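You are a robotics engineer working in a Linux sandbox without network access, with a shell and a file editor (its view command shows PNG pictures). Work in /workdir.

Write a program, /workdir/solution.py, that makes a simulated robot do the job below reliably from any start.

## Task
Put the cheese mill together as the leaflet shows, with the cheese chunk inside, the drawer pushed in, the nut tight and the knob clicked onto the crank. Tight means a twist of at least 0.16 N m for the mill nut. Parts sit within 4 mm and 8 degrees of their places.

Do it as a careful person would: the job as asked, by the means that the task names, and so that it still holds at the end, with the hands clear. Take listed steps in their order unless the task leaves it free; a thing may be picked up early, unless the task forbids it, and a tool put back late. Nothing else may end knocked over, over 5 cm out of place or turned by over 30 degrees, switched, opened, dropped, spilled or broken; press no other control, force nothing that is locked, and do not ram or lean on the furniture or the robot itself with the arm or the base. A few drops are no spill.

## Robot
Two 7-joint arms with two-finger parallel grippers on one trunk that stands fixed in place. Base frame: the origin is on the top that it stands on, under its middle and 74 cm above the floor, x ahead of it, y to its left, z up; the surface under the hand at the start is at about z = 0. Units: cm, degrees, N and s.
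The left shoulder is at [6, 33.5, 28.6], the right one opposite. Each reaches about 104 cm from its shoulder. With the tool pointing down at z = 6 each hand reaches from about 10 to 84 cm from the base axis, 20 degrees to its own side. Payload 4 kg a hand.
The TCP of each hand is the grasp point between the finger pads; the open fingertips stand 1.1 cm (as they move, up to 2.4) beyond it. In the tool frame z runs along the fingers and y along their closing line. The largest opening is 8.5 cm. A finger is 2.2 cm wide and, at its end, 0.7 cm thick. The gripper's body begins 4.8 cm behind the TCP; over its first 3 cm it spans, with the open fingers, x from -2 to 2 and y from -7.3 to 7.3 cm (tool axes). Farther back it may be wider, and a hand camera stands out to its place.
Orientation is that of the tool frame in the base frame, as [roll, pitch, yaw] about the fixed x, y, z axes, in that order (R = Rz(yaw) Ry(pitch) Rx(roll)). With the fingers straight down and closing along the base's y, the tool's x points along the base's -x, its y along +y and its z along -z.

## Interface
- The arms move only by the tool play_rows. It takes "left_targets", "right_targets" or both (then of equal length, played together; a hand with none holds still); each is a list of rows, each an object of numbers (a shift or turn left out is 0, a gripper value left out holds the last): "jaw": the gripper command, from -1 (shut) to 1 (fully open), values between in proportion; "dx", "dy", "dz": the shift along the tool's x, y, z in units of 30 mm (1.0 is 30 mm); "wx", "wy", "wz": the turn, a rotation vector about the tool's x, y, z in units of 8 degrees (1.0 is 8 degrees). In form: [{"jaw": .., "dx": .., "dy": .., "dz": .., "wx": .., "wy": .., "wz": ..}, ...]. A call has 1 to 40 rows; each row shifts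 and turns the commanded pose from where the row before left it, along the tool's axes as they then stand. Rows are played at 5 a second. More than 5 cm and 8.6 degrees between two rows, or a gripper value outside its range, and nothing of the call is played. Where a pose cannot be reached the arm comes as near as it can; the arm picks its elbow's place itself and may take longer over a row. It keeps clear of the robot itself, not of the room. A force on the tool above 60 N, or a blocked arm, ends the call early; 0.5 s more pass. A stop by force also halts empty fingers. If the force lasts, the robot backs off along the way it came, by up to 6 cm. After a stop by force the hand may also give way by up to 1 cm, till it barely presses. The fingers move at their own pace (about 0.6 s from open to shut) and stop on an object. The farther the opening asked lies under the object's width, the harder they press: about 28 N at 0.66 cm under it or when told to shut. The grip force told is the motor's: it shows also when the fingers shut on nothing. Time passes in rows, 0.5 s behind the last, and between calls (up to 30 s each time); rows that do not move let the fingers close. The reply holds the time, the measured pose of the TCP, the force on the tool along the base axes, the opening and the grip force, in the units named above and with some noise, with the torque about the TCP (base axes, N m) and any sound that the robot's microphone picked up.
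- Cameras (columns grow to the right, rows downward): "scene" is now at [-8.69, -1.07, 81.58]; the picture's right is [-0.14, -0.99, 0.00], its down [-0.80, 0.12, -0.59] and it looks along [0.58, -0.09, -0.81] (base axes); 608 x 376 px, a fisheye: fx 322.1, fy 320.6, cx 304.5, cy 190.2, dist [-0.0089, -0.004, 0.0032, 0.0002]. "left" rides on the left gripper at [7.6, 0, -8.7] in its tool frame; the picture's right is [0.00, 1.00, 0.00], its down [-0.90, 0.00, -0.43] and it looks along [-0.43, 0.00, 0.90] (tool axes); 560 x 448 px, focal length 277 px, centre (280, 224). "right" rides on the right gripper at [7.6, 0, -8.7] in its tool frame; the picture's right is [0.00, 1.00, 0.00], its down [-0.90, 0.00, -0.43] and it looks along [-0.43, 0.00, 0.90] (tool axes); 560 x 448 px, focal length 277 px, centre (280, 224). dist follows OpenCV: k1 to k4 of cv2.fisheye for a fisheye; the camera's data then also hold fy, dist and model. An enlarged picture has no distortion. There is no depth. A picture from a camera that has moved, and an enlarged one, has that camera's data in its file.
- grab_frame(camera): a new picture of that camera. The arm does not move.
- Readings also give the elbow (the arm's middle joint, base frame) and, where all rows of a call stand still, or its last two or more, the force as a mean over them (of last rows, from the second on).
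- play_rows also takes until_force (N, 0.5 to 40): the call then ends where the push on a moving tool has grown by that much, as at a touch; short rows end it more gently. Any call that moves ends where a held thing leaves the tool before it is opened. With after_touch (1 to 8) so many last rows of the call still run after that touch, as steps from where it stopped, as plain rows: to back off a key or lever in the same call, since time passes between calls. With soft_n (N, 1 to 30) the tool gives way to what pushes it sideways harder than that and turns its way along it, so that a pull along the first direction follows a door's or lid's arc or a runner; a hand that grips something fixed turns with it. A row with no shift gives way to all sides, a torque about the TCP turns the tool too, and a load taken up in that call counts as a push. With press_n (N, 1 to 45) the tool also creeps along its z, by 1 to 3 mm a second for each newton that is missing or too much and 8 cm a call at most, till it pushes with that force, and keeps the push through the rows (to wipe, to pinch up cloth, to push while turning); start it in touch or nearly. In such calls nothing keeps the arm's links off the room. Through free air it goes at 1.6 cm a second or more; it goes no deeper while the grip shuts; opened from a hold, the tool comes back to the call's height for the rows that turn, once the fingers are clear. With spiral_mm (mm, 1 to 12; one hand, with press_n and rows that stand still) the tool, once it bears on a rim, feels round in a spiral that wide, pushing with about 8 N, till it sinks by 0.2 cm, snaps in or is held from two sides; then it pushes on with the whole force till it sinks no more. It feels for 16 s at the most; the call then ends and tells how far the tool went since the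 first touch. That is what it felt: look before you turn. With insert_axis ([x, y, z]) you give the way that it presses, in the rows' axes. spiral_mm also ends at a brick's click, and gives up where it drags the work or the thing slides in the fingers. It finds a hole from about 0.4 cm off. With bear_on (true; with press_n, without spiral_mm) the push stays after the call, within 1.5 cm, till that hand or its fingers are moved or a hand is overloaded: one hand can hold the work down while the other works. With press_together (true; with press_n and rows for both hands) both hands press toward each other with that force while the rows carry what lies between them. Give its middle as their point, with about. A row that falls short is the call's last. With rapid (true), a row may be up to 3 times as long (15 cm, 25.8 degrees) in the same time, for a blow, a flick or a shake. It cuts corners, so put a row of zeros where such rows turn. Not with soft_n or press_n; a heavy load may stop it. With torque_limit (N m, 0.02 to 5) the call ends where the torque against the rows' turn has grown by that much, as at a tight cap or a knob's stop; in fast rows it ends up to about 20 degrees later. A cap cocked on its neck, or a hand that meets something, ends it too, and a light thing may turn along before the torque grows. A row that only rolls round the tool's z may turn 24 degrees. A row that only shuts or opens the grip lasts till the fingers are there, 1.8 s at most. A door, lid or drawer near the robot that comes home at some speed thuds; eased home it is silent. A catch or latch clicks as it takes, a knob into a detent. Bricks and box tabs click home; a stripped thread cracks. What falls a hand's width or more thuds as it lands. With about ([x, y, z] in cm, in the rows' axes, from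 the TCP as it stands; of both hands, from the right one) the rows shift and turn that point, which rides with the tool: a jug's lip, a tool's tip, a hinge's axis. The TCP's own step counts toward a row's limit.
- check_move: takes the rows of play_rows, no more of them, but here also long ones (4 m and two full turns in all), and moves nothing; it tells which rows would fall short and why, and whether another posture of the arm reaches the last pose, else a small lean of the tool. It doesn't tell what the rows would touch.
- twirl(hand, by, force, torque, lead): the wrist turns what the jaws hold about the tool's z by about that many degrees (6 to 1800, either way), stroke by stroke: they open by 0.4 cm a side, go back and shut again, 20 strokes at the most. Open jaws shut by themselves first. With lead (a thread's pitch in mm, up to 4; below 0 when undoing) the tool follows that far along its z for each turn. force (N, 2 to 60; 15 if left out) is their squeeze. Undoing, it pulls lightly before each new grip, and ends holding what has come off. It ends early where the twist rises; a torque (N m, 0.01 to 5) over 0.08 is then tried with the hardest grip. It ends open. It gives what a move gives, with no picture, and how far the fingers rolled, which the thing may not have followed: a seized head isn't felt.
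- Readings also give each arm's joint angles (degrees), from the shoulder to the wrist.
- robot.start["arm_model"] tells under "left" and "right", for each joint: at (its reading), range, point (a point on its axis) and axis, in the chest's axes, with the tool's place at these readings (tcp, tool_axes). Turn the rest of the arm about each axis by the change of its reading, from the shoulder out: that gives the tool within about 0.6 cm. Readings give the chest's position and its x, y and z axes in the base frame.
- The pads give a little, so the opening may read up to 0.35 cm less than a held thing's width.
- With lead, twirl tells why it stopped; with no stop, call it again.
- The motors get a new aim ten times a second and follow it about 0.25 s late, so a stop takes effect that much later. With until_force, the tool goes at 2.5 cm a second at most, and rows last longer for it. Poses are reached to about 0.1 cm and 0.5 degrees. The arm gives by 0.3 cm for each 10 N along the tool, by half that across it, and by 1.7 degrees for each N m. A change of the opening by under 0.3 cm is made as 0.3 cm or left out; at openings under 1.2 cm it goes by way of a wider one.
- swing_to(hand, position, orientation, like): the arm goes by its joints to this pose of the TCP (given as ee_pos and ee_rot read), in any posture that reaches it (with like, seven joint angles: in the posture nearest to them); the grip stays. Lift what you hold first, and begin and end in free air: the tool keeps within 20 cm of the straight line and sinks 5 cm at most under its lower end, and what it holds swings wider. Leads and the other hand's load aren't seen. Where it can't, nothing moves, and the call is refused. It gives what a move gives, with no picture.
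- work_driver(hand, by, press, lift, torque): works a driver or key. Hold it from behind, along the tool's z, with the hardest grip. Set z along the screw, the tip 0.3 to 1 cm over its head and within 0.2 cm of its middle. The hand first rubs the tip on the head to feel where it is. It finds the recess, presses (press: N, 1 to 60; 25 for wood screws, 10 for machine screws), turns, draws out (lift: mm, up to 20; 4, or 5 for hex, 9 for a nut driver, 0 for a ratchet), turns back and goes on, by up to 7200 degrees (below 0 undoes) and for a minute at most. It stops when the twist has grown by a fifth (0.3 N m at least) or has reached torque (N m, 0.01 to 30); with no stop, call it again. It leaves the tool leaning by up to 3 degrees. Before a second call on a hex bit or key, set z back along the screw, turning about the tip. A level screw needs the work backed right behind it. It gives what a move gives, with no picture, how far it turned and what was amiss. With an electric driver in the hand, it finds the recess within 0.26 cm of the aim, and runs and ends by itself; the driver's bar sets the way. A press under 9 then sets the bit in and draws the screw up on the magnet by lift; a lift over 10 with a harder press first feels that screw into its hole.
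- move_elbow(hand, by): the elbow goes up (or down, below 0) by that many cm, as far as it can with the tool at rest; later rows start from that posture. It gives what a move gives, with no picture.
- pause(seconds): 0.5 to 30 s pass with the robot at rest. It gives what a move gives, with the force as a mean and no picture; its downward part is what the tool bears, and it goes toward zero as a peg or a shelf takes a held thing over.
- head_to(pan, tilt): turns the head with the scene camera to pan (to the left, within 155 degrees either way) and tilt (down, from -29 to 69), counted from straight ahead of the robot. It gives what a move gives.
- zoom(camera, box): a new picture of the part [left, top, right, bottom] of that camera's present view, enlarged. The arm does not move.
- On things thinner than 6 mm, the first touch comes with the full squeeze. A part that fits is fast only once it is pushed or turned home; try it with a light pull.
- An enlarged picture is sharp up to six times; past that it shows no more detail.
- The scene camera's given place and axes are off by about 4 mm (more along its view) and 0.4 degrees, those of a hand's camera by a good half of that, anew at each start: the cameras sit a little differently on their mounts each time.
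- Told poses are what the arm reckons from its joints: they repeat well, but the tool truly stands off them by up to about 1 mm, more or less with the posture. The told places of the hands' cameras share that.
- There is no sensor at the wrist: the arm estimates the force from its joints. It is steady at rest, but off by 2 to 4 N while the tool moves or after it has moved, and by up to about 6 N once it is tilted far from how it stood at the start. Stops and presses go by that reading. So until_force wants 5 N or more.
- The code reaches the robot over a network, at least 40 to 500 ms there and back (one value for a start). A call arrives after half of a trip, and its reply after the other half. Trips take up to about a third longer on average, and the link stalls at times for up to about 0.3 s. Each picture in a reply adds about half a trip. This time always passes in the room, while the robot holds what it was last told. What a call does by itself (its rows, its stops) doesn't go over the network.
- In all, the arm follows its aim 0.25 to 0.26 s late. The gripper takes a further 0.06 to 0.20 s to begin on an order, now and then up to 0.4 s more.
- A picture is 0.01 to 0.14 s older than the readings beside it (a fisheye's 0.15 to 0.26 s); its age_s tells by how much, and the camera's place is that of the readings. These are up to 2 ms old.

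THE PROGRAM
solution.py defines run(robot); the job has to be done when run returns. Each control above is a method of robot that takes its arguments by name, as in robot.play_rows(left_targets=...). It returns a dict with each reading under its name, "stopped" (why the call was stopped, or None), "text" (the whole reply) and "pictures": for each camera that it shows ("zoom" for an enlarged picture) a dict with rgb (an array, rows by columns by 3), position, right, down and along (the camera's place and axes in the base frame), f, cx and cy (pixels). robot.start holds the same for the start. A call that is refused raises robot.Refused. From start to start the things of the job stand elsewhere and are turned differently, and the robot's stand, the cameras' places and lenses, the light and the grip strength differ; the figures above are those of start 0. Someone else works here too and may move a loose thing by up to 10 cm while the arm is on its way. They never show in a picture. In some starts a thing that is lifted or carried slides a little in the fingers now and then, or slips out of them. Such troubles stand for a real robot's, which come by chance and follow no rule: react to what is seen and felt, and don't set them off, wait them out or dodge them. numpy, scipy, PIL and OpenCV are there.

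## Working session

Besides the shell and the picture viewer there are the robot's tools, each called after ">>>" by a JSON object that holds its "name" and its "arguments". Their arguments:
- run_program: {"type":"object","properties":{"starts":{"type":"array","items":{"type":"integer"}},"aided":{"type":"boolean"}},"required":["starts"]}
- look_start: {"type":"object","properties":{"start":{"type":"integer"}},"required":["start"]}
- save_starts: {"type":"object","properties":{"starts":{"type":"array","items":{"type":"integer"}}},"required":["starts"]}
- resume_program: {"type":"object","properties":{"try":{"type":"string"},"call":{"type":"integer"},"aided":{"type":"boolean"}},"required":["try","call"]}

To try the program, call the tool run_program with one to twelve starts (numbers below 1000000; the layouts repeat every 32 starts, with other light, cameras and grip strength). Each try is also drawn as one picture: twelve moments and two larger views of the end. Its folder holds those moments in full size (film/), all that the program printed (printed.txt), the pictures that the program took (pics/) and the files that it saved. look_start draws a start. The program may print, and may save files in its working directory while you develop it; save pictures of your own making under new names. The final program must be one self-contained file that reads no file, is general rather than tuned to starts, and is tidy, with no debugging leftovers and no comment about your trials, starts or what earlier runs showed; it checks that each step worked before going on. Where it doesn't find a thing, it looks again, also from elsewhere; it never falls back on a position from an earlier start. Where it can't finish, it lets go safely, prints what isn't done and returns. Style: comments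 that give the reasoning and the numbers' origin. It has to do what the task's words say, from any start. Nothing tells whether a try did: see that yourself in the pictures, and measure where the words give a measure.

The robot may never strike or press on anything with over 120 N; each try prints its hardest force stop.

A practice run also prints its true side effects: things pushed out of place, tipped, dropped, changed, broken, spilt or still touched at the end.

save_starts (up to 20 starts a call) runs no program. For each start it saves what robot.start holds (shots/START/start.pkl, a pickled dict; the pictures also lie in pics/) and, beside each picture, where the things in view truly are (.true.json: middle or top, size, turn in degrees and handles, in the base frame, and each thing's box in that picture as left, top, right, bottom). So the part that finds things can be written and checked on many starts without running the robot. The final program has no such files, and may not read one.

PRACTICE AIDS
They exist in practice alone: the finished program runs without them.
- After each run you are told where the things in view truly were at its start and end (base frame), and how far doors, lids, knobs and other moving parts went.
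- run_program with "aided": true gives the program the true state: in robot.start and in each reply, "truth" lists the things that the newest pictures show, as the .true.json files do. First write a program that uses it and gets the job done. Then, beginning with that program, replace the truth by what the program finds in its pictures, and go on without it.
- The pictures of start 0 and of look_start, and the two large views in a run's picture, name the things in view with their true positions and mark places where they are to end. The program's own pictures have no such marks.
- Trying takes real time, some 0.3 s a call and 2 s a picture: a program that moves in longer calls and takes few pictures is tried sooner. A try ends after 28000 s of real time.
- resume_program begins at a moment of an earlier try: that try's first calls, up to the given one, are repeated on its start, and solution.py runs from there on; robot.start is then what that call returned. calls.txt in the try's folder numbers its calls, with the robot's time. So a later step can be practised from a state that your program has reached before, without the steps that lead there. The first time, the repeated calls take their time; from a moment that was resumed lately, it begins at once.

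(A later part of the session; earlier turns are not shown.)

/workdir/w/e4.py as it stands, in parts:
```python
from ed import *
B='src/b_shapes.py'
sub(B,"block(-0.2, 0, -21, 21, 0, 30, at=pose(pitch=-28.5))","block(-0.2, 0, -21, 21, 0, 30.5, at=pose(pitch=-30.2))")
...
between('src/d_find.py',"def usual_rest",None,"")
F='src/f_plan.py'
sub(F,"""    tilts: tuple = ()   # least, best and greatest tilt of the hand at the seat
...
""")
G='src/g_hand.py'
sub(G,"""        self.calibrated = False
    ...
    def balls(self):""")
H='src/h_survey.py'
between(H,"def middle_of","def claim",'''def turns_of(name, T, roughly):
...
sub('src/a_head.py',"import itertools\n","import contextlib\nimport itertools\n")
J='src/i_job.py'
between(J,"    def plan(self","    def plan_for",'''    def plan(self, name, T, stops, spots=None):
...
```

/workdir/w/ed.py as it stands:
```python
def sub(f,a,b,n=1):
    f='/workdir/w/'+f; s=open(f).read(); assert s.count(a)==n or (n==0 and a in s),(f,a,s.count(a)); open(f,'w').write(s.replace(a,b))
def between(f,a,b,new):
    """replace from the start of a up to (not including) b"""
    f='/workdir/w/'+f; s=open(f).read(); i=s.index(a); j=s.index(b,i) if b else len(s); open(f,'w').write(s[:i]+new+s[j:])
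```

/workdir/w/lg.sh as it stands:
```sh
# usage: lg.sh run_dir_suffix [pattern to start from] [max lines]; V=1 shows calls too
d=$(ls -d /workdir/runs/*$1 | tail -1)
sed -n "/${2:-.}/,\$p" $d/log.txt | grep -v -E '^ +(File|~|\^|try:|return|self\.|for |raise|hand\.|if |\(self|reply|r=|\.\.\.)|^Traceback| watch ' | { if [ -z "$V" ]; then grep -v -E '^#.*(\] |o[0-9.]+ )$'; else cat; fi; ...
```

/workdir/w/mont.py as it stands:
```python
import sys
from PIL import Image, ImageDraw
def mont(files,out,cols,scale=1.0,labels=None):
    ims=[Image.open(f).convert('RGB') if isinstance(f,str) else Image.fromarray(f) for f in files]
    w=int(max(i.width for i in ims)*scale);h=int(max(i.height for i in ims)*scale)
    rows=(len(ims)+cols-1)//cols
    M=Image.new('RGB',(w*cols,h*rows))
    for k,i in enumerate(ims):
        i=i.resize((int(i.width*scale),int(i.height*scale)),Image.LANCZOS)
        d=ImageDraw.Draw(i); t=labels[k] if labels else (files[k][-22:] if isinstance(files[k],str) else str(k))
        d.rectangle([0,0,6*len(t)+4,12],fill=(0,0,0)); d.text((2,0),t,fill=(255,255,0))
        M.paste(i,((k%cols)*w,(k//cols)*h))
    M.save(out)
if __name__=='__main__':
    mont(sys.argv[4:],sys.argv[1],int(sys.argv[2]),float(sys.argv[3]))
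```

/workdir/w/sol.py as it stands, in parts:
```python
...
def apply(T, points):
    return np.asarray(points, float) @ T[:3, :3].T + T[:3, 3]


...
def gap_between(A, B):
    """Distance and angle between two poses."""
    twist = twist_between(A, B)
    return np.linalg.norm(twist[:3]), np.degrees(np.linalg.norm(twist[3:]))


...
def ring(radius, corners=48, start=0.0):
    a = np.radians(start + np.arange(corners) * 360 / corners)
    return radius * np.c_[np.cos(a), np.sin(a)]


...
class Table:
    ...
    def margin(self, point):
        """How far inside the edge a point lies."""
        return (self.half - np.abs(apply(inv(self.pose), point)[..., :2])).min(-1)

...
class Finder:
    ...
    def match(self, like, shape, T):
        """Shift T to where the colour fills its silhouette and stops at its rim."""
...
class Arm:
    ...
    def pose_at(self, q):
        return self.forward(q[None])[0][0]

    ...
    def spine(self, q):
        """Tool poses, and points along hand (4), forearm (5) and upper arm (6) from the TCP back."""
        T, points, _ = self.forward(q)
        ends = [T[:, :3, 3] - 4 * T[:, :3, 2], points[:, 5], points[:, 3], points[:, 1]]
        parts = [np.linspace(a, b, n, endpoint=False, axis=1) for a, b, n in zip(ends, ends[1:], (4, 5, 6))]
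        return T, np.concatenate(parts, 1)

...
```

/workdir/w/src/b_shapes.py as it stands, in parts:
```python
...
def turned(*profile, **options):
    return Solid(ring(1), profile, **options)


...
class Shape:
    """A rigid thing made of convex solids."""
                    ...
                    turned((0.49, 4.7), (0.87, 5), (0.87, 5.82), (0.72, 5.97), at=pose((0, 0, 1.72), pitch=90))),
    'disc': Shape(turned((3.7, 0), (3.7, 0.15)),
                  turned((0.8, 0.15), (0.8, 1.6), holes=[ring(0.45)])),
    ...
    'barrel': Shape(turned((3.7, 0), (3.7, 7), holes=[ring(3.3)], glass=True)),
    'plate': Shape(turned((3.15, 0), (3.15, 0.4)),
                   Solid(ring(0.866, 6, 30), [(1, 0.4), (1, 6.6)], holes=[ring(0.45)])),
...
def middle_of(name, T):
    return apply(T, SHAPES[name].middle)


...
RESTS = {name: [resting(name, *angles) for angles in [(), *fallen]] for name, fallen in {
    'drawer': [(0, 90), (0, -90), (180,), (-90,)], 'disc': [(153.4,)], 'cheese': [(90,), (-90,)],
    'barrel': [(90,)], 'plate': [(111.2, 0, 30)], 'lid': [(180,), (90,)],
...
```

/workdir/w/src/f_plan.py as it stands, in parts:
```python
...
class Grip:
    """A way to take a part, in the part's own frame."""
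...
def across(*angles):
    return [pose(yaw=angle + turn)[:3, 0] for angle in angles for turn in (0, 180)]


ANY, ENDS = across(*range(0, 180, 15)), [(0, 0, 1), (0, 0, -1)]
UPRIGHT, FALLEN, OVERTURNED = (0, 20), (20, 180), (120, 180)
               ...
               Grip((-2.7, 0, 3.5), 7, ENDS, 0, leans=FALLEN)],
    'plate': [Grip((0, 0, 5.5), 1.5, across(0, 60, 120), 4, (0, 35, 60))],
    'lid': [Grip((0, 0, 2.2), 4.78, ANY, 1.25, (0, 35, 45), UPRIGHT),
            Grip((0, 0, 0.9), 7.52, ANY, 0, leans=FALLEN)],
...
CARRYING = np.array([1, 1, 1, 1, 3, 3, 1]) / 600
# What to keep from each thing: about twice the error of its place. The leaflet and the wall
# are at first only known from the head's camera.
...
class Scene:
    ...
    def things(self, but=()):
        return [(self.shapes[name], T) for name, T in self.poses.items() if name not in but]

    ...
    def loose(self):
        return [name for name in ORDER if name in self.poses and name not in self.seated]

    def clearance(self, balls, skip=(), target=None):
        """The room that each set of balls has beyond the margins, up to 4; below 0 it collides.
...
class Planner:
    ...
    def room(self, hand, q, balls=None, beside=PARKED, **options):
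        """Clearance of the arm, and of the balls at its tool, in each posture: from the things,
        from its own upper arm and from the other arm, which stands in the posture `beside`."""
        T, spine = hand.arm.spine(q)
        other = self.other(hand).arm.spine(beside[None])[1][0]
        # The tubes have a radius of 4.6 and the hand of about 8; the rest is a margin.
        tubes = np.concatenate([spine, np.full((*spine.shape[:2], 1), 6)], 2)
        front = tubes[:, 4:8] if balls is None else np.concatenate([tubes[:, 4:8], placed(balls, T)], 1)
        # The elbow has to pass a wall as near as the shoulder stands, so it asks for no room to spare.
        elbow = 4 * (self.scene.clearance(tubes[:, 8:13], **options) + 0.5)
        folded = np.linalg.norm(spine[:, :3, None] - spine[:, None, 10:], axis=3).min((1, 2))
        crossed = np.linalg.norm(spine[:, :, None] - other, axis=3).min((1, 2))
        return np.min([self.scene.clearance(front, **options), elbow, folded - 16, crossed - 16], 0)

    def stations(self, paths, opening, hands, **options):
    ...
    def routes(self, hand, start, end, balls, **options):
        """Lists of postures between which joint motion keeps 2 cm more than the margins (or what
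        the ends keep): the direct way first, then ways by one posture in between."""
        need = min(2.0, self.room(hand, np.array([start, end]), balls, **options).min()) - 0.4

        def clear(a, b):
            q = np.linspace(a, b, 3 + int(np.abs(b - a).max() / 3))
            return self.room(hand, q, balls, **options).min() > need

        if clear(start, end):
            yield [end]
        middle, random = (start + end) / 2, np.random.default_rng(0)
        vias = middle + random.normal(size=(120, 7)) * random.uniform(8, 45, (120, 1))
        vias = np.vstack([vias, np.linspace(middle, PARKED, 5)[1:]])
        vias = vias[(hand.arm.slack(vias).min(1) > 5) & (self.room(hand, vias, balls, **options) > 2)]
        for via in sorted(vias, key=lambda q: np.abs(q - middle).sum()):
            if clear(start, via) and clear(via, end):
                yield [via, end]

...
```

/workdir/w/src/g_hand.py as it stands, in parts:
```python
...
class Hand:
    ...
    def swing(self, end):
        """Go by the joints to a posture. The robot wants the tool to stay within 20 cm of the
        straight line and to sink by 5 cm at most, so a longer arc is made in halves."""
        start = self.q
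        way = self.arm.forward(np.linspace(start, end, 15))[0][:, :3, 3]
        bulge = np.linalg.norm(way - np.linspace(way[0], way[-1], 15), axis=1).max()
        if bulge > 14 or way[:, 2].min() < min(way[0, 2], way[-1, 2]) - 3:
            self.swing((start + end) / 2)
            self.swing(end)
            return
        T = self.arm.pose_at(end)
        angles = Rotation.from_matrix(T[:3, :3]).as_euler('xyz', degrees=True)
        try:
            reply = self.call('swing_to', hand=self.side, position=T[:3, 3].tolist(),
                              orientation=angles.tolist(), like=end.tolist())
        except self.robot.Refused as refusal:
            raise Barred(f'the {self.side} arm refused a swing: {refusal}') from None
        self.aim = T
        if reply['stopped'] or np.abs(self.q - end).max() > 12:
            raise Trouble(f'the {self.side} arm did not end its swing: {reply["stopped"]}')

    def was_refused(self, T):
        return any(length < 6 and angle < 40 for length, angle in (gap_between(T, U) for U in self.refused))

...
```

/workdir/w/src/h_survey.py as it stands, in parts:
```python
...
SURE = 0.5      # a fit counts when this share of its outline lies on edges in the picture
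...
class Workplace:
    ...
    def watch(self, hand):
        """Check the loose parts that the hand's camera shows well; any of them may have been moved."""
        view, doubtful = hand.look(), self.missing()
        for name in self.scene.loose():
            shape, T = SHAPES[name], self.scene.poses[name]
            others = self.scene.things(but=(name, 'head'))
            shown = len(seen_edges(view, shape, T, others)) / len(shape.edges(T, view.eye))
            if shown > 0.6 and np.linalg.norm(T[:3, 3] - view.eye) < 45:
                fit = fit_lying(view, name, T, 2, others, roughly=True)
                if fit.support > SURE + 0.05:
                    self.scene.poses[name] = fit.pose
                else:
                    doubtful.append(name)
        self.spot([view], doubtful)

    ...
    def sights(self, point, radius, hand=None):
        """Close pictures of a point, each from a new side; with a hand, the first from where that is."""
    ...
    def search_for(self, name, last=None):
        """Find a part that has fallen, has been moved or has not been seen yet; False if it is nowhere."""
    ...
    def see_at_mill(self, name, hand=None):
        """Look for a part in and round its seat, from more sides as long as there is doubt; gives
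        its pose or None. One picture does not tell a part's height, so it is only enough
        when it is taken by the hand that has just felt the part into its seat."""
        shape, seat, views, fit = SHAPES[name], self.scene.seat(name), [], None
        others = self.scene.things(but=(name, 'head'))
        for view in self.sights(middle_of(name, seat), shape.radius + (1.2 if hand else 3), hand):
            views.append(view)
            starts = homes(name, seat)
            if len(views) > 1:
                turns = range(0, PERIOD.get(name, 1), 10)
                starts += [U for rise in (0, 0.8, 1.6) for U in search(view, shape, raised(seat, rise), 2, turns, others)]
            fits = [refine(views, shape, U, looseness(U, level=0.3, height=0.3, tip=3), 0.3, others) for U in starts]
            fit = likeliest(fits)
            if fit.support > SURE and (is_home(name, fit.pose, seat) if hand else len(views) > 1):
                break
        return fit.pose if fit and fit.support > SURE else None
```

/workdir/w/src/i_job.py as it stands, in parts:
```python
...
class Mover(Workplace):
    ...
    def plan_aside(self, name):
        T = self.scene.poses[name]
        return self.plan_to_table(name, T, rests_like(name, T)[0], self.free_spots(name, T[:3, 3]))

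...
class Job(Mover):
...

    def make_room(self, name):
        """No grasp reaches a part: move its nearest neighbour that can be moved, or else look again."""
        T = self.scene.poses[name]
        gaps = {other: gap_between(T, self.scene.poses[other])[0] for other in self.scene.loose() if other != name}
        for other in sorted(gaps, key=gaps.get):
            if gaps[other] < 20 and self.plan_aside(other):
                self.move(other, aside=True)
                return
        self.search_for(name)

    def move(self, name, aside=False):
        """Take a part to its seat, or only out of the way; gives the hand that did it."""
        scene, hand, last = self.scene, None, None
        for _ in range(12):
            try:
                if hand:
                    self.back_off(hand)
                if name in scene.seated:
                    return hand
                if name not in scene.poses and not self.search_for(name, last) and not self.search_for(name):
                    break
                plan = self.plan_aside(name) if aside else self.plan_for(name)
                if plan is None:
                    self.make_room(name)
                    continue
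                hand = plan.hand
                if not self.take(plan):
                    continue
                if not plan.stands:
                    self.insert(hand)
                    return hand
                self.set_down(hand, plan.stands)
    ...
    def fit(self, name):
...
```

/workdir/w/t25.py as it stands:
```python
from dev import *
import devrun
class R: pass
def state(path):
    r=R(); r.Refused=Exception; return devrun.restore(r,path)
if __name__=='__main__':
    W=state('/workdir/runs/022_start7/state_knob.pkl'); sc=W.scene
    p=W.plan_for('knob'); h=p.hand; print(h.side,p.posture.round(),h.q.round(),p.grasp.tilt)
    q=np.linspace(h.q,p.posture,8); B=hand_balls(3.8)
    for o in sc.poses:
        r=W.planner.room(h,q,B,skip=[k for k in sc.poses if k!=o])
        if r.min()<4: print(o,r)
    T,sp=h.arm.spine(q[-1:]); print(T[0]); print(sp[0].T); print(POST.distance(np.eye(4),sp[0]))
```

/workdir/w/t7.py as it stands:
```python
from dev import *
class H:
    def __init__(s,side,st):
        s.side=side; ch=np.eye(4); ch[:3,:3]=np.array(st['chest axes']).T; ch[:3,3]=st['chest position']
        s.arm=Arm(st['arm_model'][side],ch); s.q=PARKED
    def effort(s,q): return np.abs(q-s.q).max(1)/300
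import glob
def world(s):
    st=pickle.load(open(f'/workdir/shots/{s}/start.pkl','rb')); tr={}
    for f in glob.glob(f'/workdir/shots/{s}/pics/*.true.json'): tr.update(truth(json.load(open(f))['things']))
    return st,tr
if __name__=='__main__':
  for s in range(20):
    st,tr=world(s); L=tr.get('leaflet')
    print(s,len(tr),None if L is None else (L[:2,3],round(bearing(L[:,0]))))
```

View /tmp/m.png

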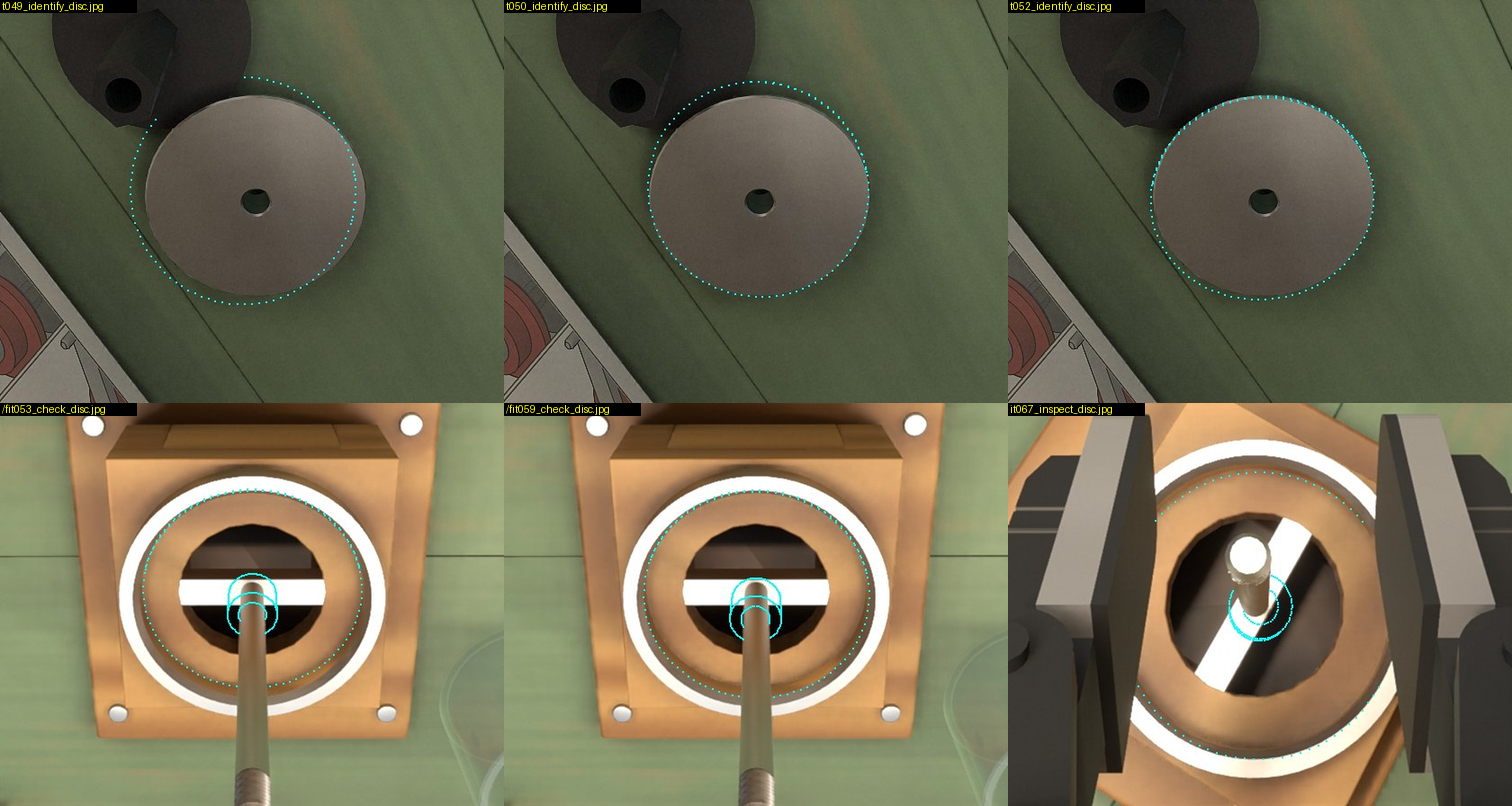

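```bash
cd /workdir; for p in drawer disc cheese barrel plate lid crank nut knob; do echo -n "$p: "; cat runs/02[2345]_start*/log.txt | awk -v p=$p '/^> confirm/{c=1} c&&/check/&&$3==p{printf "%s ",$5; c=0}'; echo; done; python3 w/mont.py /tmp/m.png 3 0.8 runs/025_start14/film/0[789]*.png
```

```text
drawer: 0.95 0.90 0.97 0.88 0.59 0.94 1.00 0.98 0.93 0.92 0.95 
disc: 0.93 0.90 0.79 0.92 0.90 0.62 0.92 0.95 0.90 0.56 
cheese: 0.96 0.77 0.94 1.00 0.84 0.93 0.96 0.99 0.94 
barrel: 0.80 0.78 0.83 0.83 0.79 0.81 0.82 0.79 
plate: 0.86 0.90 0.85 0.85 0.94 0.80 0.86 0.90 
lid: 0.97 1.00 0.93 0.96 0.99 1.00 0.97 0.96 
crank: 0.45 0.91 0.29 0.34 0.84 0.13 0.79 0.99 0.82 0.85 
nut: 0.87 0.92 0.88 0.89 0.92 0.93 0.85 
knob: 0.85 1.00 0.92 0.87 0.84 1.00 1.00 
```

View /tmp/m.png

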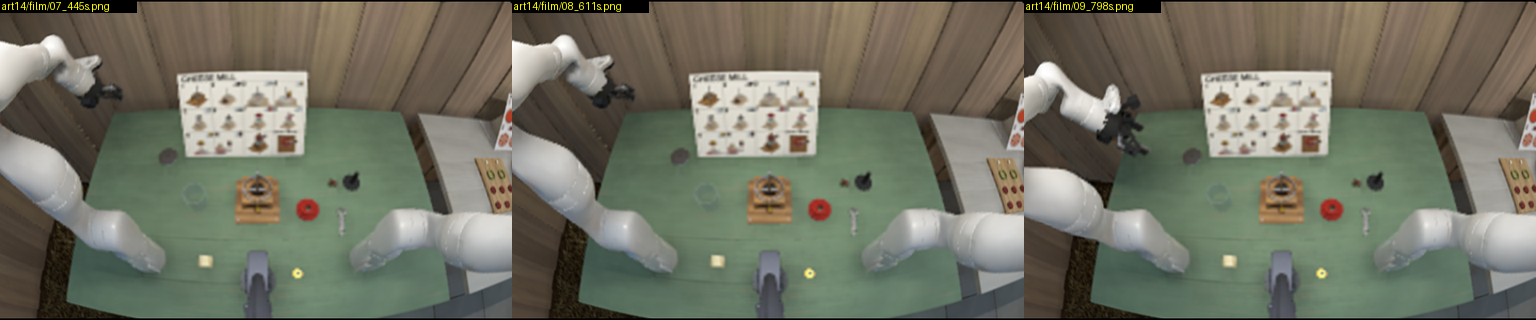

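```bash
cd /workdir/w; cat t10.py all10.sh; cat > t40.py <<'E'
from t25 import *
import glob,re,pickle
seen=set()
for f in sorted(glob.glob('/workdir/runs/02[2-5]_start*/state_drawer.pkl')):
    s=f.split('/')[3]
    W=state(f); t=W.scene.table
    c=apply(t.pose,[(a*t.half[0],b*t.half[1],0) for a in(-1,1) for b in(-1,1)])
    worst=[1e9,1e9,0]
    for l in open(f.replace('state_drawer.pkl','log.txt')):
        m=re.match(r'#\d+ t\d+ (\w) swing_to.* q\[(.*?)\]',l)
        if m:
            h=W.hands[m[1]=='r']; q=np.array(m[2].split(),float); sp=h.arm.spine(q[None])[1][0]
            mg=t.margin(sp); worst=[min(worst[0],mg[:5].min()),min(worst[1],mg[5:].min()),max(worst[2],sp[:,2].max())]
    print(s,c.min(0)[:2].round(),c.max(0)[:2].round(),'wall',W.scene.poses['wall'][:2,3].round(),np.round(worst))
print(W.hands[0].arm.spine(PARKED[None])[1][0].round())
E
python3 t40.py
```

```text
from t7 import *
class Fake:
    def __init__(s,st): s.start=st
for s in map(int,sys.argv[1:]):
    st,_=world(s); P,table,tr=pickle.load(open(f'/tmp/scene{s}.pkl','rb'))
    W=Job(Fake(st)); sc=W.scene; sc.poses.update(P); sc.table=table; sc.shapes['wall']=table.wall_behind(P['leaflet'])[0]
    for n in ORDER:
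        if n in tr and n in ('cheese','knob'): sc.poses[n]=tr[n]
    for h in W.hands: h.q=PARKED
    sc.margins['leaflet']=1
    if 'leaflet' in tr: sc.poses['leaflet']=tr['leaflet']
    line=f'{s}:'; t0=time.time()
    def show(p): return 'NONE' if not p else f'{p.hand.side[0]}{p.grasp.tilt}'+'s'*(p.grasp.slant>0)+['','b','c','d'][[g is p.grasp.grip for g in GRIPS[p.grasp.name]].index(True)]+('*' if p.stands else '')
    for o in sc.loose():
        if o!='drawer' and LANE.distance(P['mill'],apply(sc.poses[o],SHAPES[o].points)).min()<0:
            p=W.plan_aside(o); line+=f' ({o} {show(p)})'
            if p: sc.poses[o]=p.stands[0]
    for n in ORDER:
        p=W.plan_for(n); line+=f' {n[:3]}:'+show(p)
        sc.poses[n]=sc.seat(n); sc.seated.add(n)
    print(line,round(time.time()-t0,1),flush=True)
cd /workdir/w; export OMP_NUM_THREADS=1; (python3 t10.py 0 1 2 3 4 5 6 7 8 9 > /tmp/a.txt 2>&1 &  python3 t10.py 10 11 12 13 14 15 16 17 18 19 > /tmp/b.txt 2>&1; wait); cat /tmp/a.txt /tmp/b.txt
022_start0 [-10. -65.] [72. 65.] wall [72. -0.] [14. -2. 87.]
022_start1 [ -9. -61.] [75. 71.] wall [75.  5.] [  2. -15.  87.]
022_start2 [-10. -65.] [72. 66.] wall [72.  1.] [14. -2. 87.]
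022_start7 [-10. -65.] [73. 66.] wall [73.  1.] [13. -2. 87.]
023_start0 [-10. -65.] [72. 65.] wall [72. -0.] [15. -2. 87.]
023_start15 [-14. -69.] [68. 60.] wall [68. -5.] [11.  2. 87.]
023_start7 [-10. -65.] [73. 66.] wall [73.  0.] [13. -2. 87.]
023_start9 [ -5. -45.] [127.  39.] wall [ 61. -44.] [ -8. -13.  87.]
024_start1 [ -9. -61.] [75. 70.] wall [75.  5.] [ 8. -3. 87.]
024_start10 [ -6. -42.] [123.  40.] wall [ 59. -42.] [12. -6. 87.]
024_start13 [ -9. -76.] [74. 56.] wall [ 74. -10.] [-8. -4. 87.]
024_start17 [-10. -65.] [73. 65.] wall [73.  0.] [10. -2. 87.]
024_start3 [ -9. -75.] [73. 55.] wall [ 73. -10.] [ 0. -3. 87.]
024_start4 [-10. -75.] [73. 56.] wall [72. -9.] [ 6. -2. 87.]
024_start5 [-14. -80.] [68. 49.] wall [ 68. -15.] [13.  2. 87.]
024_start8 [ -5. -43.] [125.  40.] wall [ 60. -43.] [  8. -13.  87.]
025_start11 [ -5. -43.] [126.  39.] wall [ 60. -43.] [ 3. -7. 87.]
025_start14 [-15. -66.] [68. 65.] wall [68. -1.] [  7.  -4. 103.]
025_start18 [ -5. -43.] [126.  39.] wall [ 61. -43.] [ 11. -11.  87.]
025_start2 [-10. -65.] [72. 66.] wall [72.  1.] [ 2. -6. 87.]
[[ 34.  26.  71.]
 [ 28.  27.  75.]
 [ 23.  27.  79.]
 [ 17.  27.  83.]
 [ 12.  28.  87.]
 [  7.  28.  83.]
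 [  2.  29.  79.]
 [ -2.  30.  75.]
 [ -7.  31.  71.]
 [-12.  32.  67.]
 [ -9.  32.  60.]
 [ -6.  33.  54.]
 [ -3.  33.  48.]
 [  0.  33.  41.]
 [  3.  33.  35.]]
```

```bash
cd /workdir; W=170 sh w/lg.sh 025_start18 'DROP plate' 90 | grep -v -E 'swing_to' | head -75; python3 w/mont.py /tmp/m.png 2 1.2 runs/025_start18/film/0[12]*.png runs/025_start18/film/1[01]*.png
```

```text
!! Trouble in set_down : DROP plate
> back_off left
> search_for plate 
> identify plate 
   fit18 identify plate sup 0.43 seen 0.93 [63.58 13.69 3.23] [127.7 53.9 106.4] moved [0.05 0.02 0.03] 0.1deg
   fit19 identify plate sup 0.81 seen 0.93 [63.49 13.84 2.96] [117.5 41.4 93.3] moved [-0.03 0.18 -0.24] 15.2deg
   fit20 identify plate sup 0.42 seen 0.93 [63.58 13.69 3.23] [127.7 53.9 106.3] moved [-0.02 -0.07 0.03] 0.1deg
   fit21 identify plate sup 0.81 seen 0.93 [63.49 13.84 2.96] [117.5 41.4 93.3] moved [-0.11 0.08 -0.24] 15.2deg
> make_room plate
> take drawer left w5.8 tilt 20 slant 0 seat False
   fit26 inspect drawer sup 0.82 seen 1.00 [74.18 11.45 -0.02] [0 0 152.2] moved [0.02 -0.01 0] 0.0deg err[0.08 -0.08 -0.04]
   fit27 inspect drawer sup 0.68 seen 1.00 [74.23 11.47 0.04] [0 -0.1 152.3] moved [0.05 0.03 0.06] 0.2deg err[0.13 -0.05 0.02]
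#65 t173 l 5r  [73.87 11.72 6.94] [179.8 -20.0 -27.8] F[-0 0 1] o3.72 stopped in row 5 (left hand): the held thing left the tool; the commanded pose is now the measured o
!! Trouble in take : the drawer slipped out of the fingers
> back_off left
> search_for drawer 
> identify drawer 
   fit28 identify drawer sup 0.77 seen 1.00 [74.93 11.28 -0.07] [0 0 153.7] moved [-0.02 0.01 -0.05] 0.0deg
   fit29 identify drawer sup 0.82 seen 1.00 [74.92 11.34 -0.16] [-1.0 -0.8 153.9] moved [-0.03 0.07 -0.14] 1.3deg
   fit30 identify drawer sup 0.79 seen 1.00 [74.89 11.30 3.28] [180.0 0 153.6] moved [0.04 0.03 -0.07] 0.0deg
   fit31 identify drawer sup 0.84 seen 1.00 [74.95 11.26 3.23] [179.2 -1.3 154.0] moved [0.10 0 -0.12] 1.6deg
   fit32 identify drawer sup 0.70 seen 1.00 [74.85 11.29 3.33] [-180.0 0 -26.3] moved [0.03 0.03 -0.04] 0.0deg
   fit33 identify drawer sup 0.80 seen 1.00 [74.98 11.26 3.18] [-179.2 0.6 -26.1] moved [0.15 0 -0.19] 1.0deg
   fit34 identify drawer sup 0.72 seen 1.00 [74.92 11.29 3.26] [-180.0 0 -26.2] moved [-0.06 0.02 -0.06] 0.1deg
   fit35 identify drawer sup 0.80 seen 1.00 [74.98 11.26 3.18] [-179.2 0.6 -26.1] moved [0 0 -0.14] 1.0deg
   fit36 identify drawer sup 0.80 seen 1.00 [74.93 11.29 -0.07] [0 0 153.7] moved [0.10 0.03 -0.07] 0.1deg
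   fit37 identify drawer sup 0.82 seen 1.00 [74.92 11.35 -0.16] [-1.0 -0.9 153.9] moved [0.09 0.08 -0.16] 1.3deg
   fit38 identify drawer sup 0.73 seen 1.00 [74.94 11.28 -0.08] [0.0 0 -26.2] moved [-0.01 0.01 -0.06] 0.1deg
   fit39 identify drawer sup 0.71 seen 1.00 [74.96 11.32 -0.18] [0.9 0.2 -26.1] moved [0.01 0.05 -0.17] 0.9deg
   fit40 identify drawer sup 0.69 seen 1.00 [74.91 11.29 -0.08] [0.0 0 -26.2] moved [0.11 0.03 -0.09] 0.0deg
   fit41 identify drawer sup 0.72 seen 1.00 [74.96 11.32 -0.18] [0.9 0.2 -26.1] moved [0.16 0.06 -0.18] 0.9deg
   fit42 identify drawer sup 0.80 seen 1.00 [74.89 11.30 3.28] [180.0 0 153.6] moved [-0.02 0.06 -0.06] 1.6deg
   fit43 identify drawer sup 0.84 seen 1.00 [74.95 11.26 3.23] [179.2 -1.3 154.0] moved [0.04 0.03 -0.12] 2.0deg
   fit44 identify drawer sup 0.26 seen 1.00 [74.42 12.62 2.87] [90.0 0 -26.1] moved [0.00 0 -0.01] 0.1deg
   fit45 identify drawer sup 0.33 seen 1.00 [74.57 12.89 3.21] [96.8 -0.3 -26.3] moved [0.14 0.27 0.33] 6.8deg
   fit46 identify drawer sup 0.25 seen 1.00 [74.13 10.06 2.87] [-90.0 0 -26.4] moved [0.11 -0.05 0] 0.1deg
   fit47 identify drawer sup 0.43 seen 1.00 [74.24 10.22 1.72] [-88.0 -1.6 -26.6] moved [0.22 0.10 -1.15] 2.6deg
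> take drawer left w5.8 tilt 20 slant 0 seat False
   fit52 inspect drawer sup 0.88 seen 1.00 [74.89 11.29 -0.10] [0 0 153.8] moved [-0.03 0.02 -0.03] 0.3deg err[-0.02 -0.06 -0.12]
   fit53 inspect drawer sup 0.69 seen 1.00 [74.88 11.29 -0.15] [0 0 153.8] moved [-0.01 0 -0.04] 0.0deg err[-0.04 -0.06 -0.17]
> set_down left 
#92 t230 l 4r  [74.83 7.56 17.97] [-171.0 -23.3 -27.4] F[-0 -2 -1] o6.8 heard: thud
!! Trouble in set_down : DROP drawer
> back_off left
> search_for drawer 
> identify drawer 
   fit54 identify drawer sup 0.83 seen 1.00 [76.36 12.73 -0.02] [0 0 -177.7] moved [-0.01 -0.01 0.01] 0.0deg
   fit55 identify drawer sup 0.80 seen 1.00 [76.40 12.74 0.09] [-0.2 0.7 -177.7] moved [0.02 -0.01 0.12] 0.8deg
   fit56 identify drawer sup 0.84 seen 1.00 [76.36 12.73 0] [0.0 0 -177.7] moved [0.00 0.02 0.01] 0.0deg
   fit57 identify drawer sup 0.80 seen 1.00 [76.40 12.74 0.09] [-0.2 0.7 -177.7] moved [0.04 0.03 0.11] 0.8deg
   fit58 identify drawer sup 0.76 seen 1.00 [76.38 12.73 3.39] [-180.0 0 -177.7] moved [0.02 0.02 0.04] 0.0deg
   fit59 identify drawer sup 0.77 seen 1.00 [76.37 12.73 3.53] [179.9 0.5 -177.7] moved [0.01 0.02 0.17] 0.5deg
   fit60 identify drawer sup 0.74 seen 1.00 [76.36 12.73 0.01] [0.0 0 2.4] moved [-0.02 -0.02 0.04] 0.1deg
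   fit61 identify drawer sup 0.69 seen 1.00 [76.30 12.69 0.08] [-0.6 1.2 2.3] moved [-0.07 -0.06 0.10] 1.3deg
   fit62 identify drawer sup 0.77 seen 1.00 [76.37 12.73 3.40] [180.0 0 -177.7] moved [-0.01 -0.01 0.04] 0.1deg
   fit63 identify drawer sup 0.77 seen 1.00 [76.37 12.73 3.53] [179.9 0.5 -177.7] moved [-0.01 -0.01 0.17] 0.5deg
   fit64 identify drawer sup 0.74 seen 1.00 [76.36 12.73 0.02] [0 0 2.3] moved [0 0.02 0.04] 0.0deg
   fit65 identify drawer sup 0.69 seen 1.00 [76.30 12.69 0.08] [-0.6 1.2 2.3] moved [-0.06 -0.02 0.09] 1.4deg
   fit66 identify drawer sup 0.68 seen 1.00 [76.40 12.74 3.29] [-180.0 0 2.3] moved [0 -0.01 -0.04] 0.0deg
   fit67 identify drawer sup 0.60 seen 1.00 [76.49 12.73 3.16] [-179.7 -2.4 2.3] moved [0.08 -0.01 -0.16] 2.5deg
   fit68 identify drawer sup 0.68 seen 1.00 [76.40 12.73 3.28] [180.0 0 2.3] moved [0.00 0.02 -0.04] 0.0deg
   fit69 identify drawer sup 0.61 seen 1.00 [76.51 12.74 3.19] [-179.7 -1.9 2.3] moved [0.11 0.02 -0.13] 1.9deg
   fit70 identify drawer sup 0.30 seen 1.00 [76.50 11.89 3.95] [-23.4 -90.0 -64.3] moved [0 0 0.01] 0.0deg
   fit71 identify drawer sup 0.28 seen 1.00 [76.45 11.85 3.75] [166.5 -89.1 105.8] moved [-0.05 -0.04 -0.19] 0.9deg
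   fit72 identify drawer sup 0.36 seen 1.00 [76.95 13.92 3.95] [0.8 -90.0 90.9] moved [0.04 -0.03 0.02] 0.7deg
   fit73 identify drawer sup 0.51 seen 1.00 [76.99 13.84 4.23] [-15.3 -88.3 107.7] moved [0.07 -0.10 0.30] 1.7deg
   fit74 identify drawer sup 0.36 seen 1.00 [76.53 10.73 3.93] [-40.5 -90.0 -47.3] moved [0.07 0 0.00] 0.0deg
   fit75 identify drawer sup 0.32 seen 1.00 [76.49 11.03 3.82] [-3.7 -85.2 -84.0] moved [0.03 0.30 -0.11] 4.8deg
   fit76 identify drawer sup 0.27 seen 1.00 [76.89 14.56 3.94] [-7.3 -90.0 99.7] moved [-0.08 0 0.02] 0.0deg
   fit77 identify drawer sup 0.35 seen 1.00 [76.89 14.45 4.10] [20.3 -87.9 72.0] moved [-0.08 -0.10 0.19] 2.1deg
> take drawer left w5.8 tilt 20 slant 0 seat False
   fit82 inspect drawer sup 0.86 seen 1.00 [76.35 12.72 -0.08] [0.0 0 -177.7] moved [-0.07 0 -0.07] 0.1deg err[0.04 -0.12 -0.09]
   fit83 inspect drawer sup 0.72 seen 1.00 [76.44 12.70 0.01] [0 -0.1 -177.9] moved [0.08 -0.02 0.09] 0.2deg err[0.12 -0.13 -0.01]
> set_down left 
   fit84 see_load drawer sup 0.62 seen 0.49 [82.87 12.95 13.68] [-0.3 0.5 -179.5] moved [-0.02 -0.02 -0.27] 0.6deg err[0.03 -0.07 0.15]
```

View /tmp/m.png

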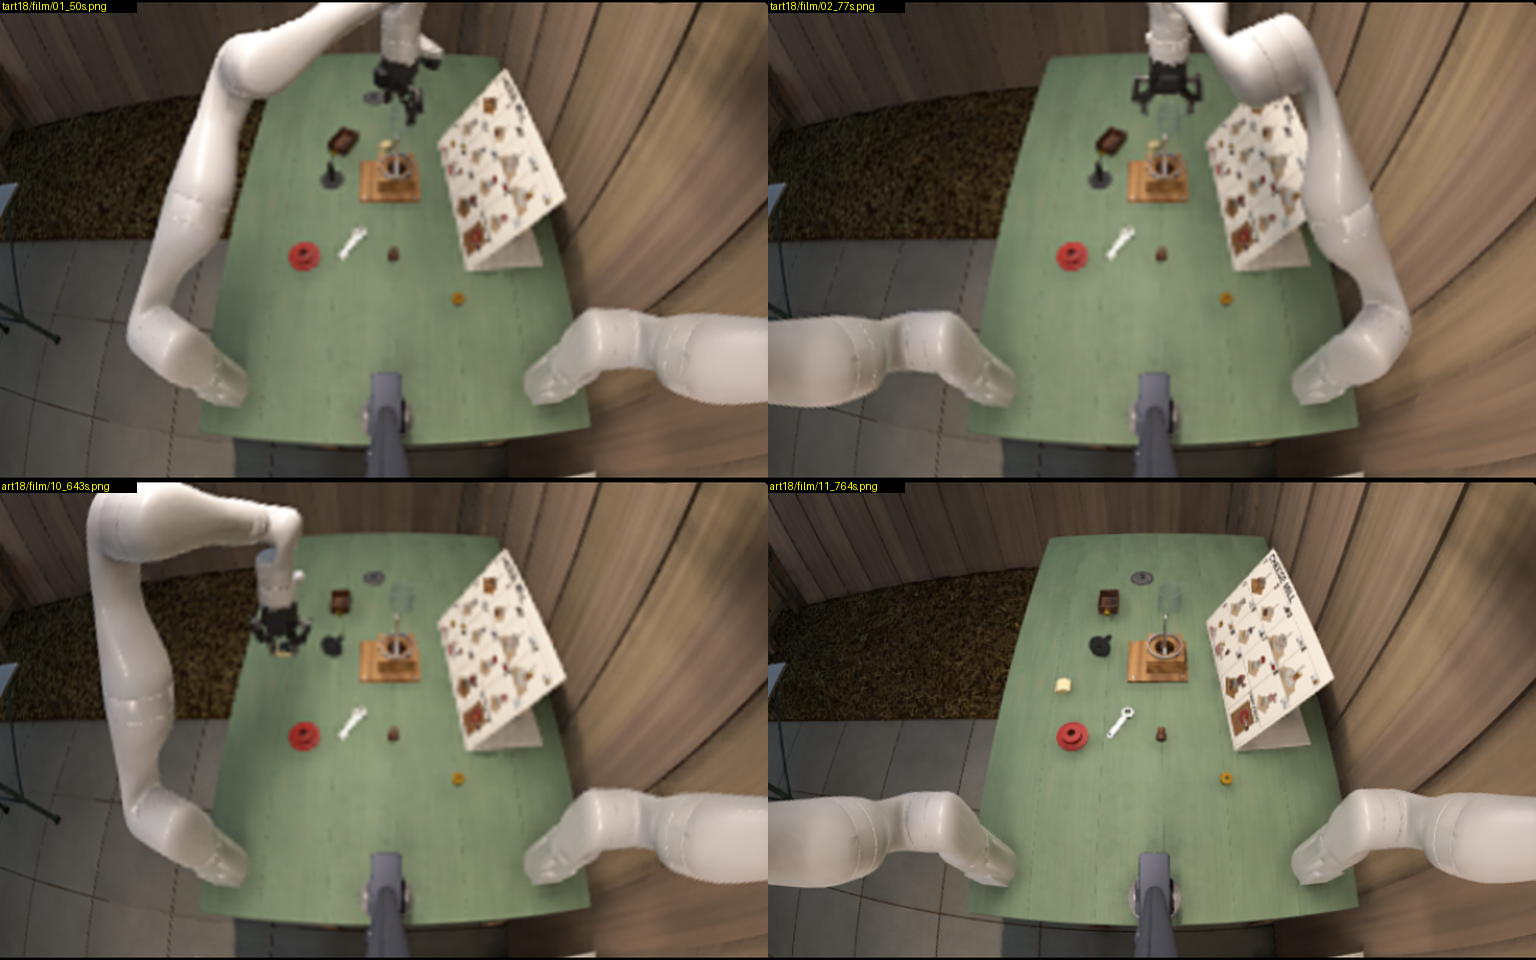

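```bash
cd /workdir/w; cp -r src src_ctx7; cat > e5.py <<'E'
from ed import *
sub('src/b_shapes.py',"""'disc': Shape(turned((3.7, 0), (3.7, 0.15)),""","""'disc': Shape(turned((3.7, 0), (3.7, 0.15), holes=[ring(0.45)]),""")
sub('src/b_shapes.py',"""'plate': Shape(turned((3.15, 0), (3.15, 0.4)),""","""'plate': Shape(turned((3.15, 0), (3.15, 0.4), holes=[ring(0.45)]),""")
sub('src/b_shapes.py',"'disc': [(153.4,)]","'disc': [(153.4,), (180,)]")
sub('src/f_plan.py',"""    'plate': [Grip((0, 0, 5.5), 1.5, across(0, 60, 120), 4, (0, 35, 60))],
""","""    # Lying, the plate rolls as the fingers shut, until two flats of its hexagon face them.
    'plate': [Grip((0, 0, 5.5), 1.5, across(0, 60, 120), 4, (0, 35, 60), UPRIGHT),
              *(Grip((0, 0, z), 1.6, ANY, 0, leans=FALLEN) for z in (3.5, 5))],
""")
sub('src/f_plan.py',"""        return np.min([self.scene.clearance(front, **options), elbow, folded - 16, crossed - 16], 0)
""","""        # Only the space over the table is known to be free, up to where the folded arms stand.
        within = np.minimum(self.scene.table.margin(spine) + OVERHANG, CEILING - spine[..., 2]).min(1)
        return np.min([self.scene.clearance(front, **options), elbow, folded - 16, crossed - 16, within], 0)
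""")
sub('src/f_plan.py',"""# What to keep from each thing""","""CEILING, OVERHANG = 90, np.repeat([4, 17], [5, 10])     # for the hand's and the arm's middle line
# What to keep from each thing""")
sub('src/f_plan.py',"""            if clear(start, via) and clear(via, end):""","""            if not hand.was_refused(hand.arm.pose_at(via)) and clear(start, via) and clear(via, end):""")
sub('src/g_hand.py',"""        if reply['stopped'] or np.abs(self.q - end).max() > 12:
""","""        if reply['stopped'] or np.abs(self.q - end).max() > 12:
            self.refused.append(T)
""")
sub('src/h_survey.py',"""        return fit.pose if fit and fit.support > SURE else None""","""        return fit.pose if fit and fit.support > sure else None""")
sub('src/h_survey.py',"""            if fit.support > SURE and (is_home""","""            if fit.support > sure and (is_home""")
sub('src/h_survey.py',"""        others = self.scene.things(but=(name, 'head'))
        for view in self.sights(middle_of(name, seat)""","""        others = self.scene.things(but=(name, 'head'))
        # An empty seat has edges much like those of its part, so sight alone has to be surer.
        sure = SURE if hand else SURE + 0.2
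        for view in self.sights(middle_of(name, seat)""")
between('src/i_job.py',"    def make_room(self, name):","    def move(self",'''    def make_room(self, name, cleared):
        """No grasp reaches a part: move its nearest neighbour that is not yet `cleared` away, or else look again."""
        T = self.scene.poses[name]
        gaps = {other: gap_between(T, self.scene.poses[other])[0] for other in self.scene.loose()}
        for other in sorted(gaps.keys() - cleared, key=gaps.get):
            if gaps[other] < 15 and self.plan_aside(other):
                cleared.add(other)
                self.move(other, aside=True)
                return
        self.search_for(name)

''')
sub('src/i_job.py',"scene, hand, last = self.scene, None, None","scene, hand, last, cleared = self.scene, None, None, {name}")
sub('src/i_job.py',"self.make_room(name)","self.make_room(name, cleared)")
E
python3 e5.py && sh build.sh && cat t28.py && sh all10.sh
```

```text
from t12 import *
def show(p): return 'NONE' if not p else f'{p.hand.side[0]}{p.grasp.tilt}'+'s'*(p.grasp.slant>0)+'/g'+str([g is p.grasp.grip for g in GRIPS[p.grasp.name]].index(True))+(f'->{lean(p.stands[0]):.0f}' if p.stands else '')
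s=int(sys.argv[1])
for n in sys.argv[2:] or ORDER:
    W,sc=setup(s,n)
    for k,R in list(enumerate(RESTS[n]))[1:]:
        line=f'{n} rest{k}:'
        for yaw in (10,130,250):
            t0=time.time(); spot=W.free_spots(n,sc.poses['mill'][:3,3])[yaw//100*2]; sc.poses[n]=pose(spot,yaw)@R
            p=W.plan_for(n); line+=' '+show(p)+f'({time.time()-t0:.0f}s{"" if not p or not p.stands else "/"+str(len(p.stands))})'
        print(line,flush=True)
0: (disc r0*) dra:r0 dis:r45 che:r10 bar:r35 pla:l20 lid:l35 cra:l0 nut:r0 kno:l0* 17.9
1: dra:r20 dis:r45 che:r10 bar:r35 pla:l10 lid:r35 cra:l0 nut:l0 kno:l60* 9.5
2: dra:l20 dis:l45 che:l10 bar:l35 pla:r35 lid:r35 cra:l0 nut:r0 kno:r60* 9.2
3: (crank l0*) dra:l0 dis:r45 che:l-20 bar:l35 pla:l20 lid:l20 cra:l10 nut:l0 kno:l20* 14.5
4: (knob l-10*) dra:l0 dis:r45 che:r10 bar:l35 pla:l20 lid:l35 cra:l10 nut:l0 kno:l45* 9.1
5: (knob l20*) dra:l35 dis:r45 che:l10 bar:l35 pla:l35 lid:l35 cra:l10 nut:l0 kno:r60* 12.4
6: (lid l0*) dra:r20 dis:r45 che:r10 bar:r35 pla:l20 lid:l35 cra:l0 nut:r0 kno:r60* 10.9
7: dra:r0 dis:r45 che:r10 bar:r35 pla:l10 lid:l35 cra:l0 nut:l0 kno:l10* 17.3
8: (disc l10*) dra:l20 dis:l45 che:r20 bar:l35 pla:l10 lid:r20 cra:r0 nut:l0 kno:r-45* 9.1
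9: (disc l0*) dra:l20 dis:l45 che:l35 bar:l45 pla:l20 lid:r20 cra:r0 nut:r0 kno:l-35* 9.1
10: dra:l0 dis:r60 che:r20* bar:l35 pla:r35 lid:l35 cra:l0 nut:r-10* kno:l-45* 14.7
11: (nut l0*) dra:r35* dis:l45 che:r10 bar:l45 pla:r35 lid:r20 cra:r0 nut:l0 kno:l60* 10.5
12: dra:l-35* dis:r45 che:l20 bar:r35 pla:l20 lid:l20 cra:l0 nut:l0 kno:l45* 11.2
13: dra:l0 dis:r45 che:r0* bar:l35 pla:l20 lid:l20 cra:l0 nut:r0 kno:r60* 11.8
14: (cheese r0*) (lid l0*) dra:r0 dis:l45 che:r10 bar:r35 pla:l35 lid:l35 cra:l0 nut:l0 kno:r60* 10.6
15: (knob l20b*) dra:r0c* dis:r45 che:r20 bar:r35 pla:l20 lid:l20 cra:l0 nut:l0 kno:l45* 11.2
16: (lid l0*) dra:l0 dis:r45 che:r20 bar:l35 pla:r35 lid:r20 cra:r0 nut:r0 kno:r45* 9.9
17: dra:r0c* dis:r45 che:r45 bar:r35 pla:l35 lid:l35 cra:l-45s* nut:l10* kno:r-20s* 26.5
18: (plate l0*) dra:l20 dis:l45s che:l10* bar:l35 pla:r35 lid:r20 cra:r0 nut:l0 kno:r60* 10.5
19: dra:r20 dis:r45 che:r45s bar:l35 pla:r20 lid:l35 cra:l0 nut:r0 kno:l-45* 8.0
```

```bash
cd /workdir/w; export OMP_NUM_THREADS=1; (python3 t28.py 2 disc plate > /tmp/a.txt & python3 t28.py 18 disc plate > /tmp/b.txt; wait); cat /tmp/a.txt /tmp/b.txt; sed -n 1,12p /workdir/runs/025_start2/calls.txt | cut -c1-150; grep -n '^== disc' /workdir/runs/025_start{2,14}/log.txt; grep -n -B3 'DROP disc' /workdir/runs/025_start{2,14}/log.txt | cut -c1-160;  grep -n -B3 'DROP plate' /workdir/runs/025_start18/log.txt | cut -c1-160
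```

```text
disc rest1: l60/g1->45(2s/8) r-20/g1->65(4s/8) r60/g1->45(2s/8)
disc rest2: l-45/g1->65(8s/8) r0/g1->180(19s/24) r60/g1->65(8s/8)
plate rest1: l-45/g1->0(1s/24) r-45/g1->0(1s/24) l-35/g2->0(2s/24)
disc rest1: l35/g1->153(12s/5) l60/g1->45(1s/8) l35/g1->65(4s/8)
disc rest2: l60s/g1->65(5s/8) l60s/g1->65(4s/8) l60/g1->65(11s/8)
plate rest1: NONE(0s) l-45/g1->0(1s/24) r-45/g1->0(1s/24)
1 1.0 s play_rows
2 2.3 s play_rows
3 10.7 s swing_to
4 18.3 s swing_to
5 19.6 s head_to
6 19.8 s zoom
7 20.1 s zoom
8 20.4 s zoom
9 41.1 s play_rows
10 44.4 s swing_to
11 45.3 s play_rows
12 45.5 s zoom
/workdir/runs/025_start2/log.txt:132:== disc at call 90 cpu 36
/workdir/runs/025_start14/log.txt:273:== disc at call 184 cpu 50
/workdir/runs/025_start2/log.txt-151-#104 t240 l 2r  [40.67 23.24 19.35] [179.7 -45.1 -139.4] F[1 2 -3] o1.6 
/workdir/runs/025_start2/log.txt-152-#105 t241 l 4r  [35.61 18.34 19.43] [170.4 -45.3 -129.3] F[2 4 -1] o2.6 heard: thud
/workdir/runs/025_start2/log.txt-153-#106 t242 l jaw-1.00  [35.66 18.35 19.39] [170.5 -45.4 -129.4] F[2 3 -0] o0.0 
/workdir/runs/025_start2/log.txt:154:!! Trouble in insert : DROP disc
--
/workdir/runs/025_start14/log.txt-294-#201 t402 l 1r  [44.78 35.83 17.86] [179.9 -44.9 -74.7] F[1 1 -4] o1.6 
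/workdir/runs/025_start14/log.txt-295-#202 t404 l 4r  [32.49 35.38 18.18] [176.7 -38.1 -70.6] F[3 0 -0] o2.59 heard: thud
/workdir/runs/025_start14/log.txt-296-#203 t405 l jaw-1.00  [32.52 35.41 18.17] [176.5 -38.2 -70.6] F[2 0 -0] o0.0 
/workdir/runs/025_start14/log.txt:297:!! Trouble in insert : DROP disc
55-#43 t130 l 2r  [60.76 13.77 23.08] [-180.0 0.1 -77.7] F[-1 0 -2] o1.48 
56-#44 t132 l 4r  [64.75 10.75 22.69] [169.7 6.3 -74.6] F[-1 1 -0] o2.52 left hand out of reach, approached as far as the arm can: row 4 (row 4: joint 6 at its 
57-#45 t133 l jaw-1.00  [64.74 10.77 22.67] [169.6 6.3 -74.6] F[-1 1 -0] o0.0 
58:!! Trouble in set_down : DROP plate
```

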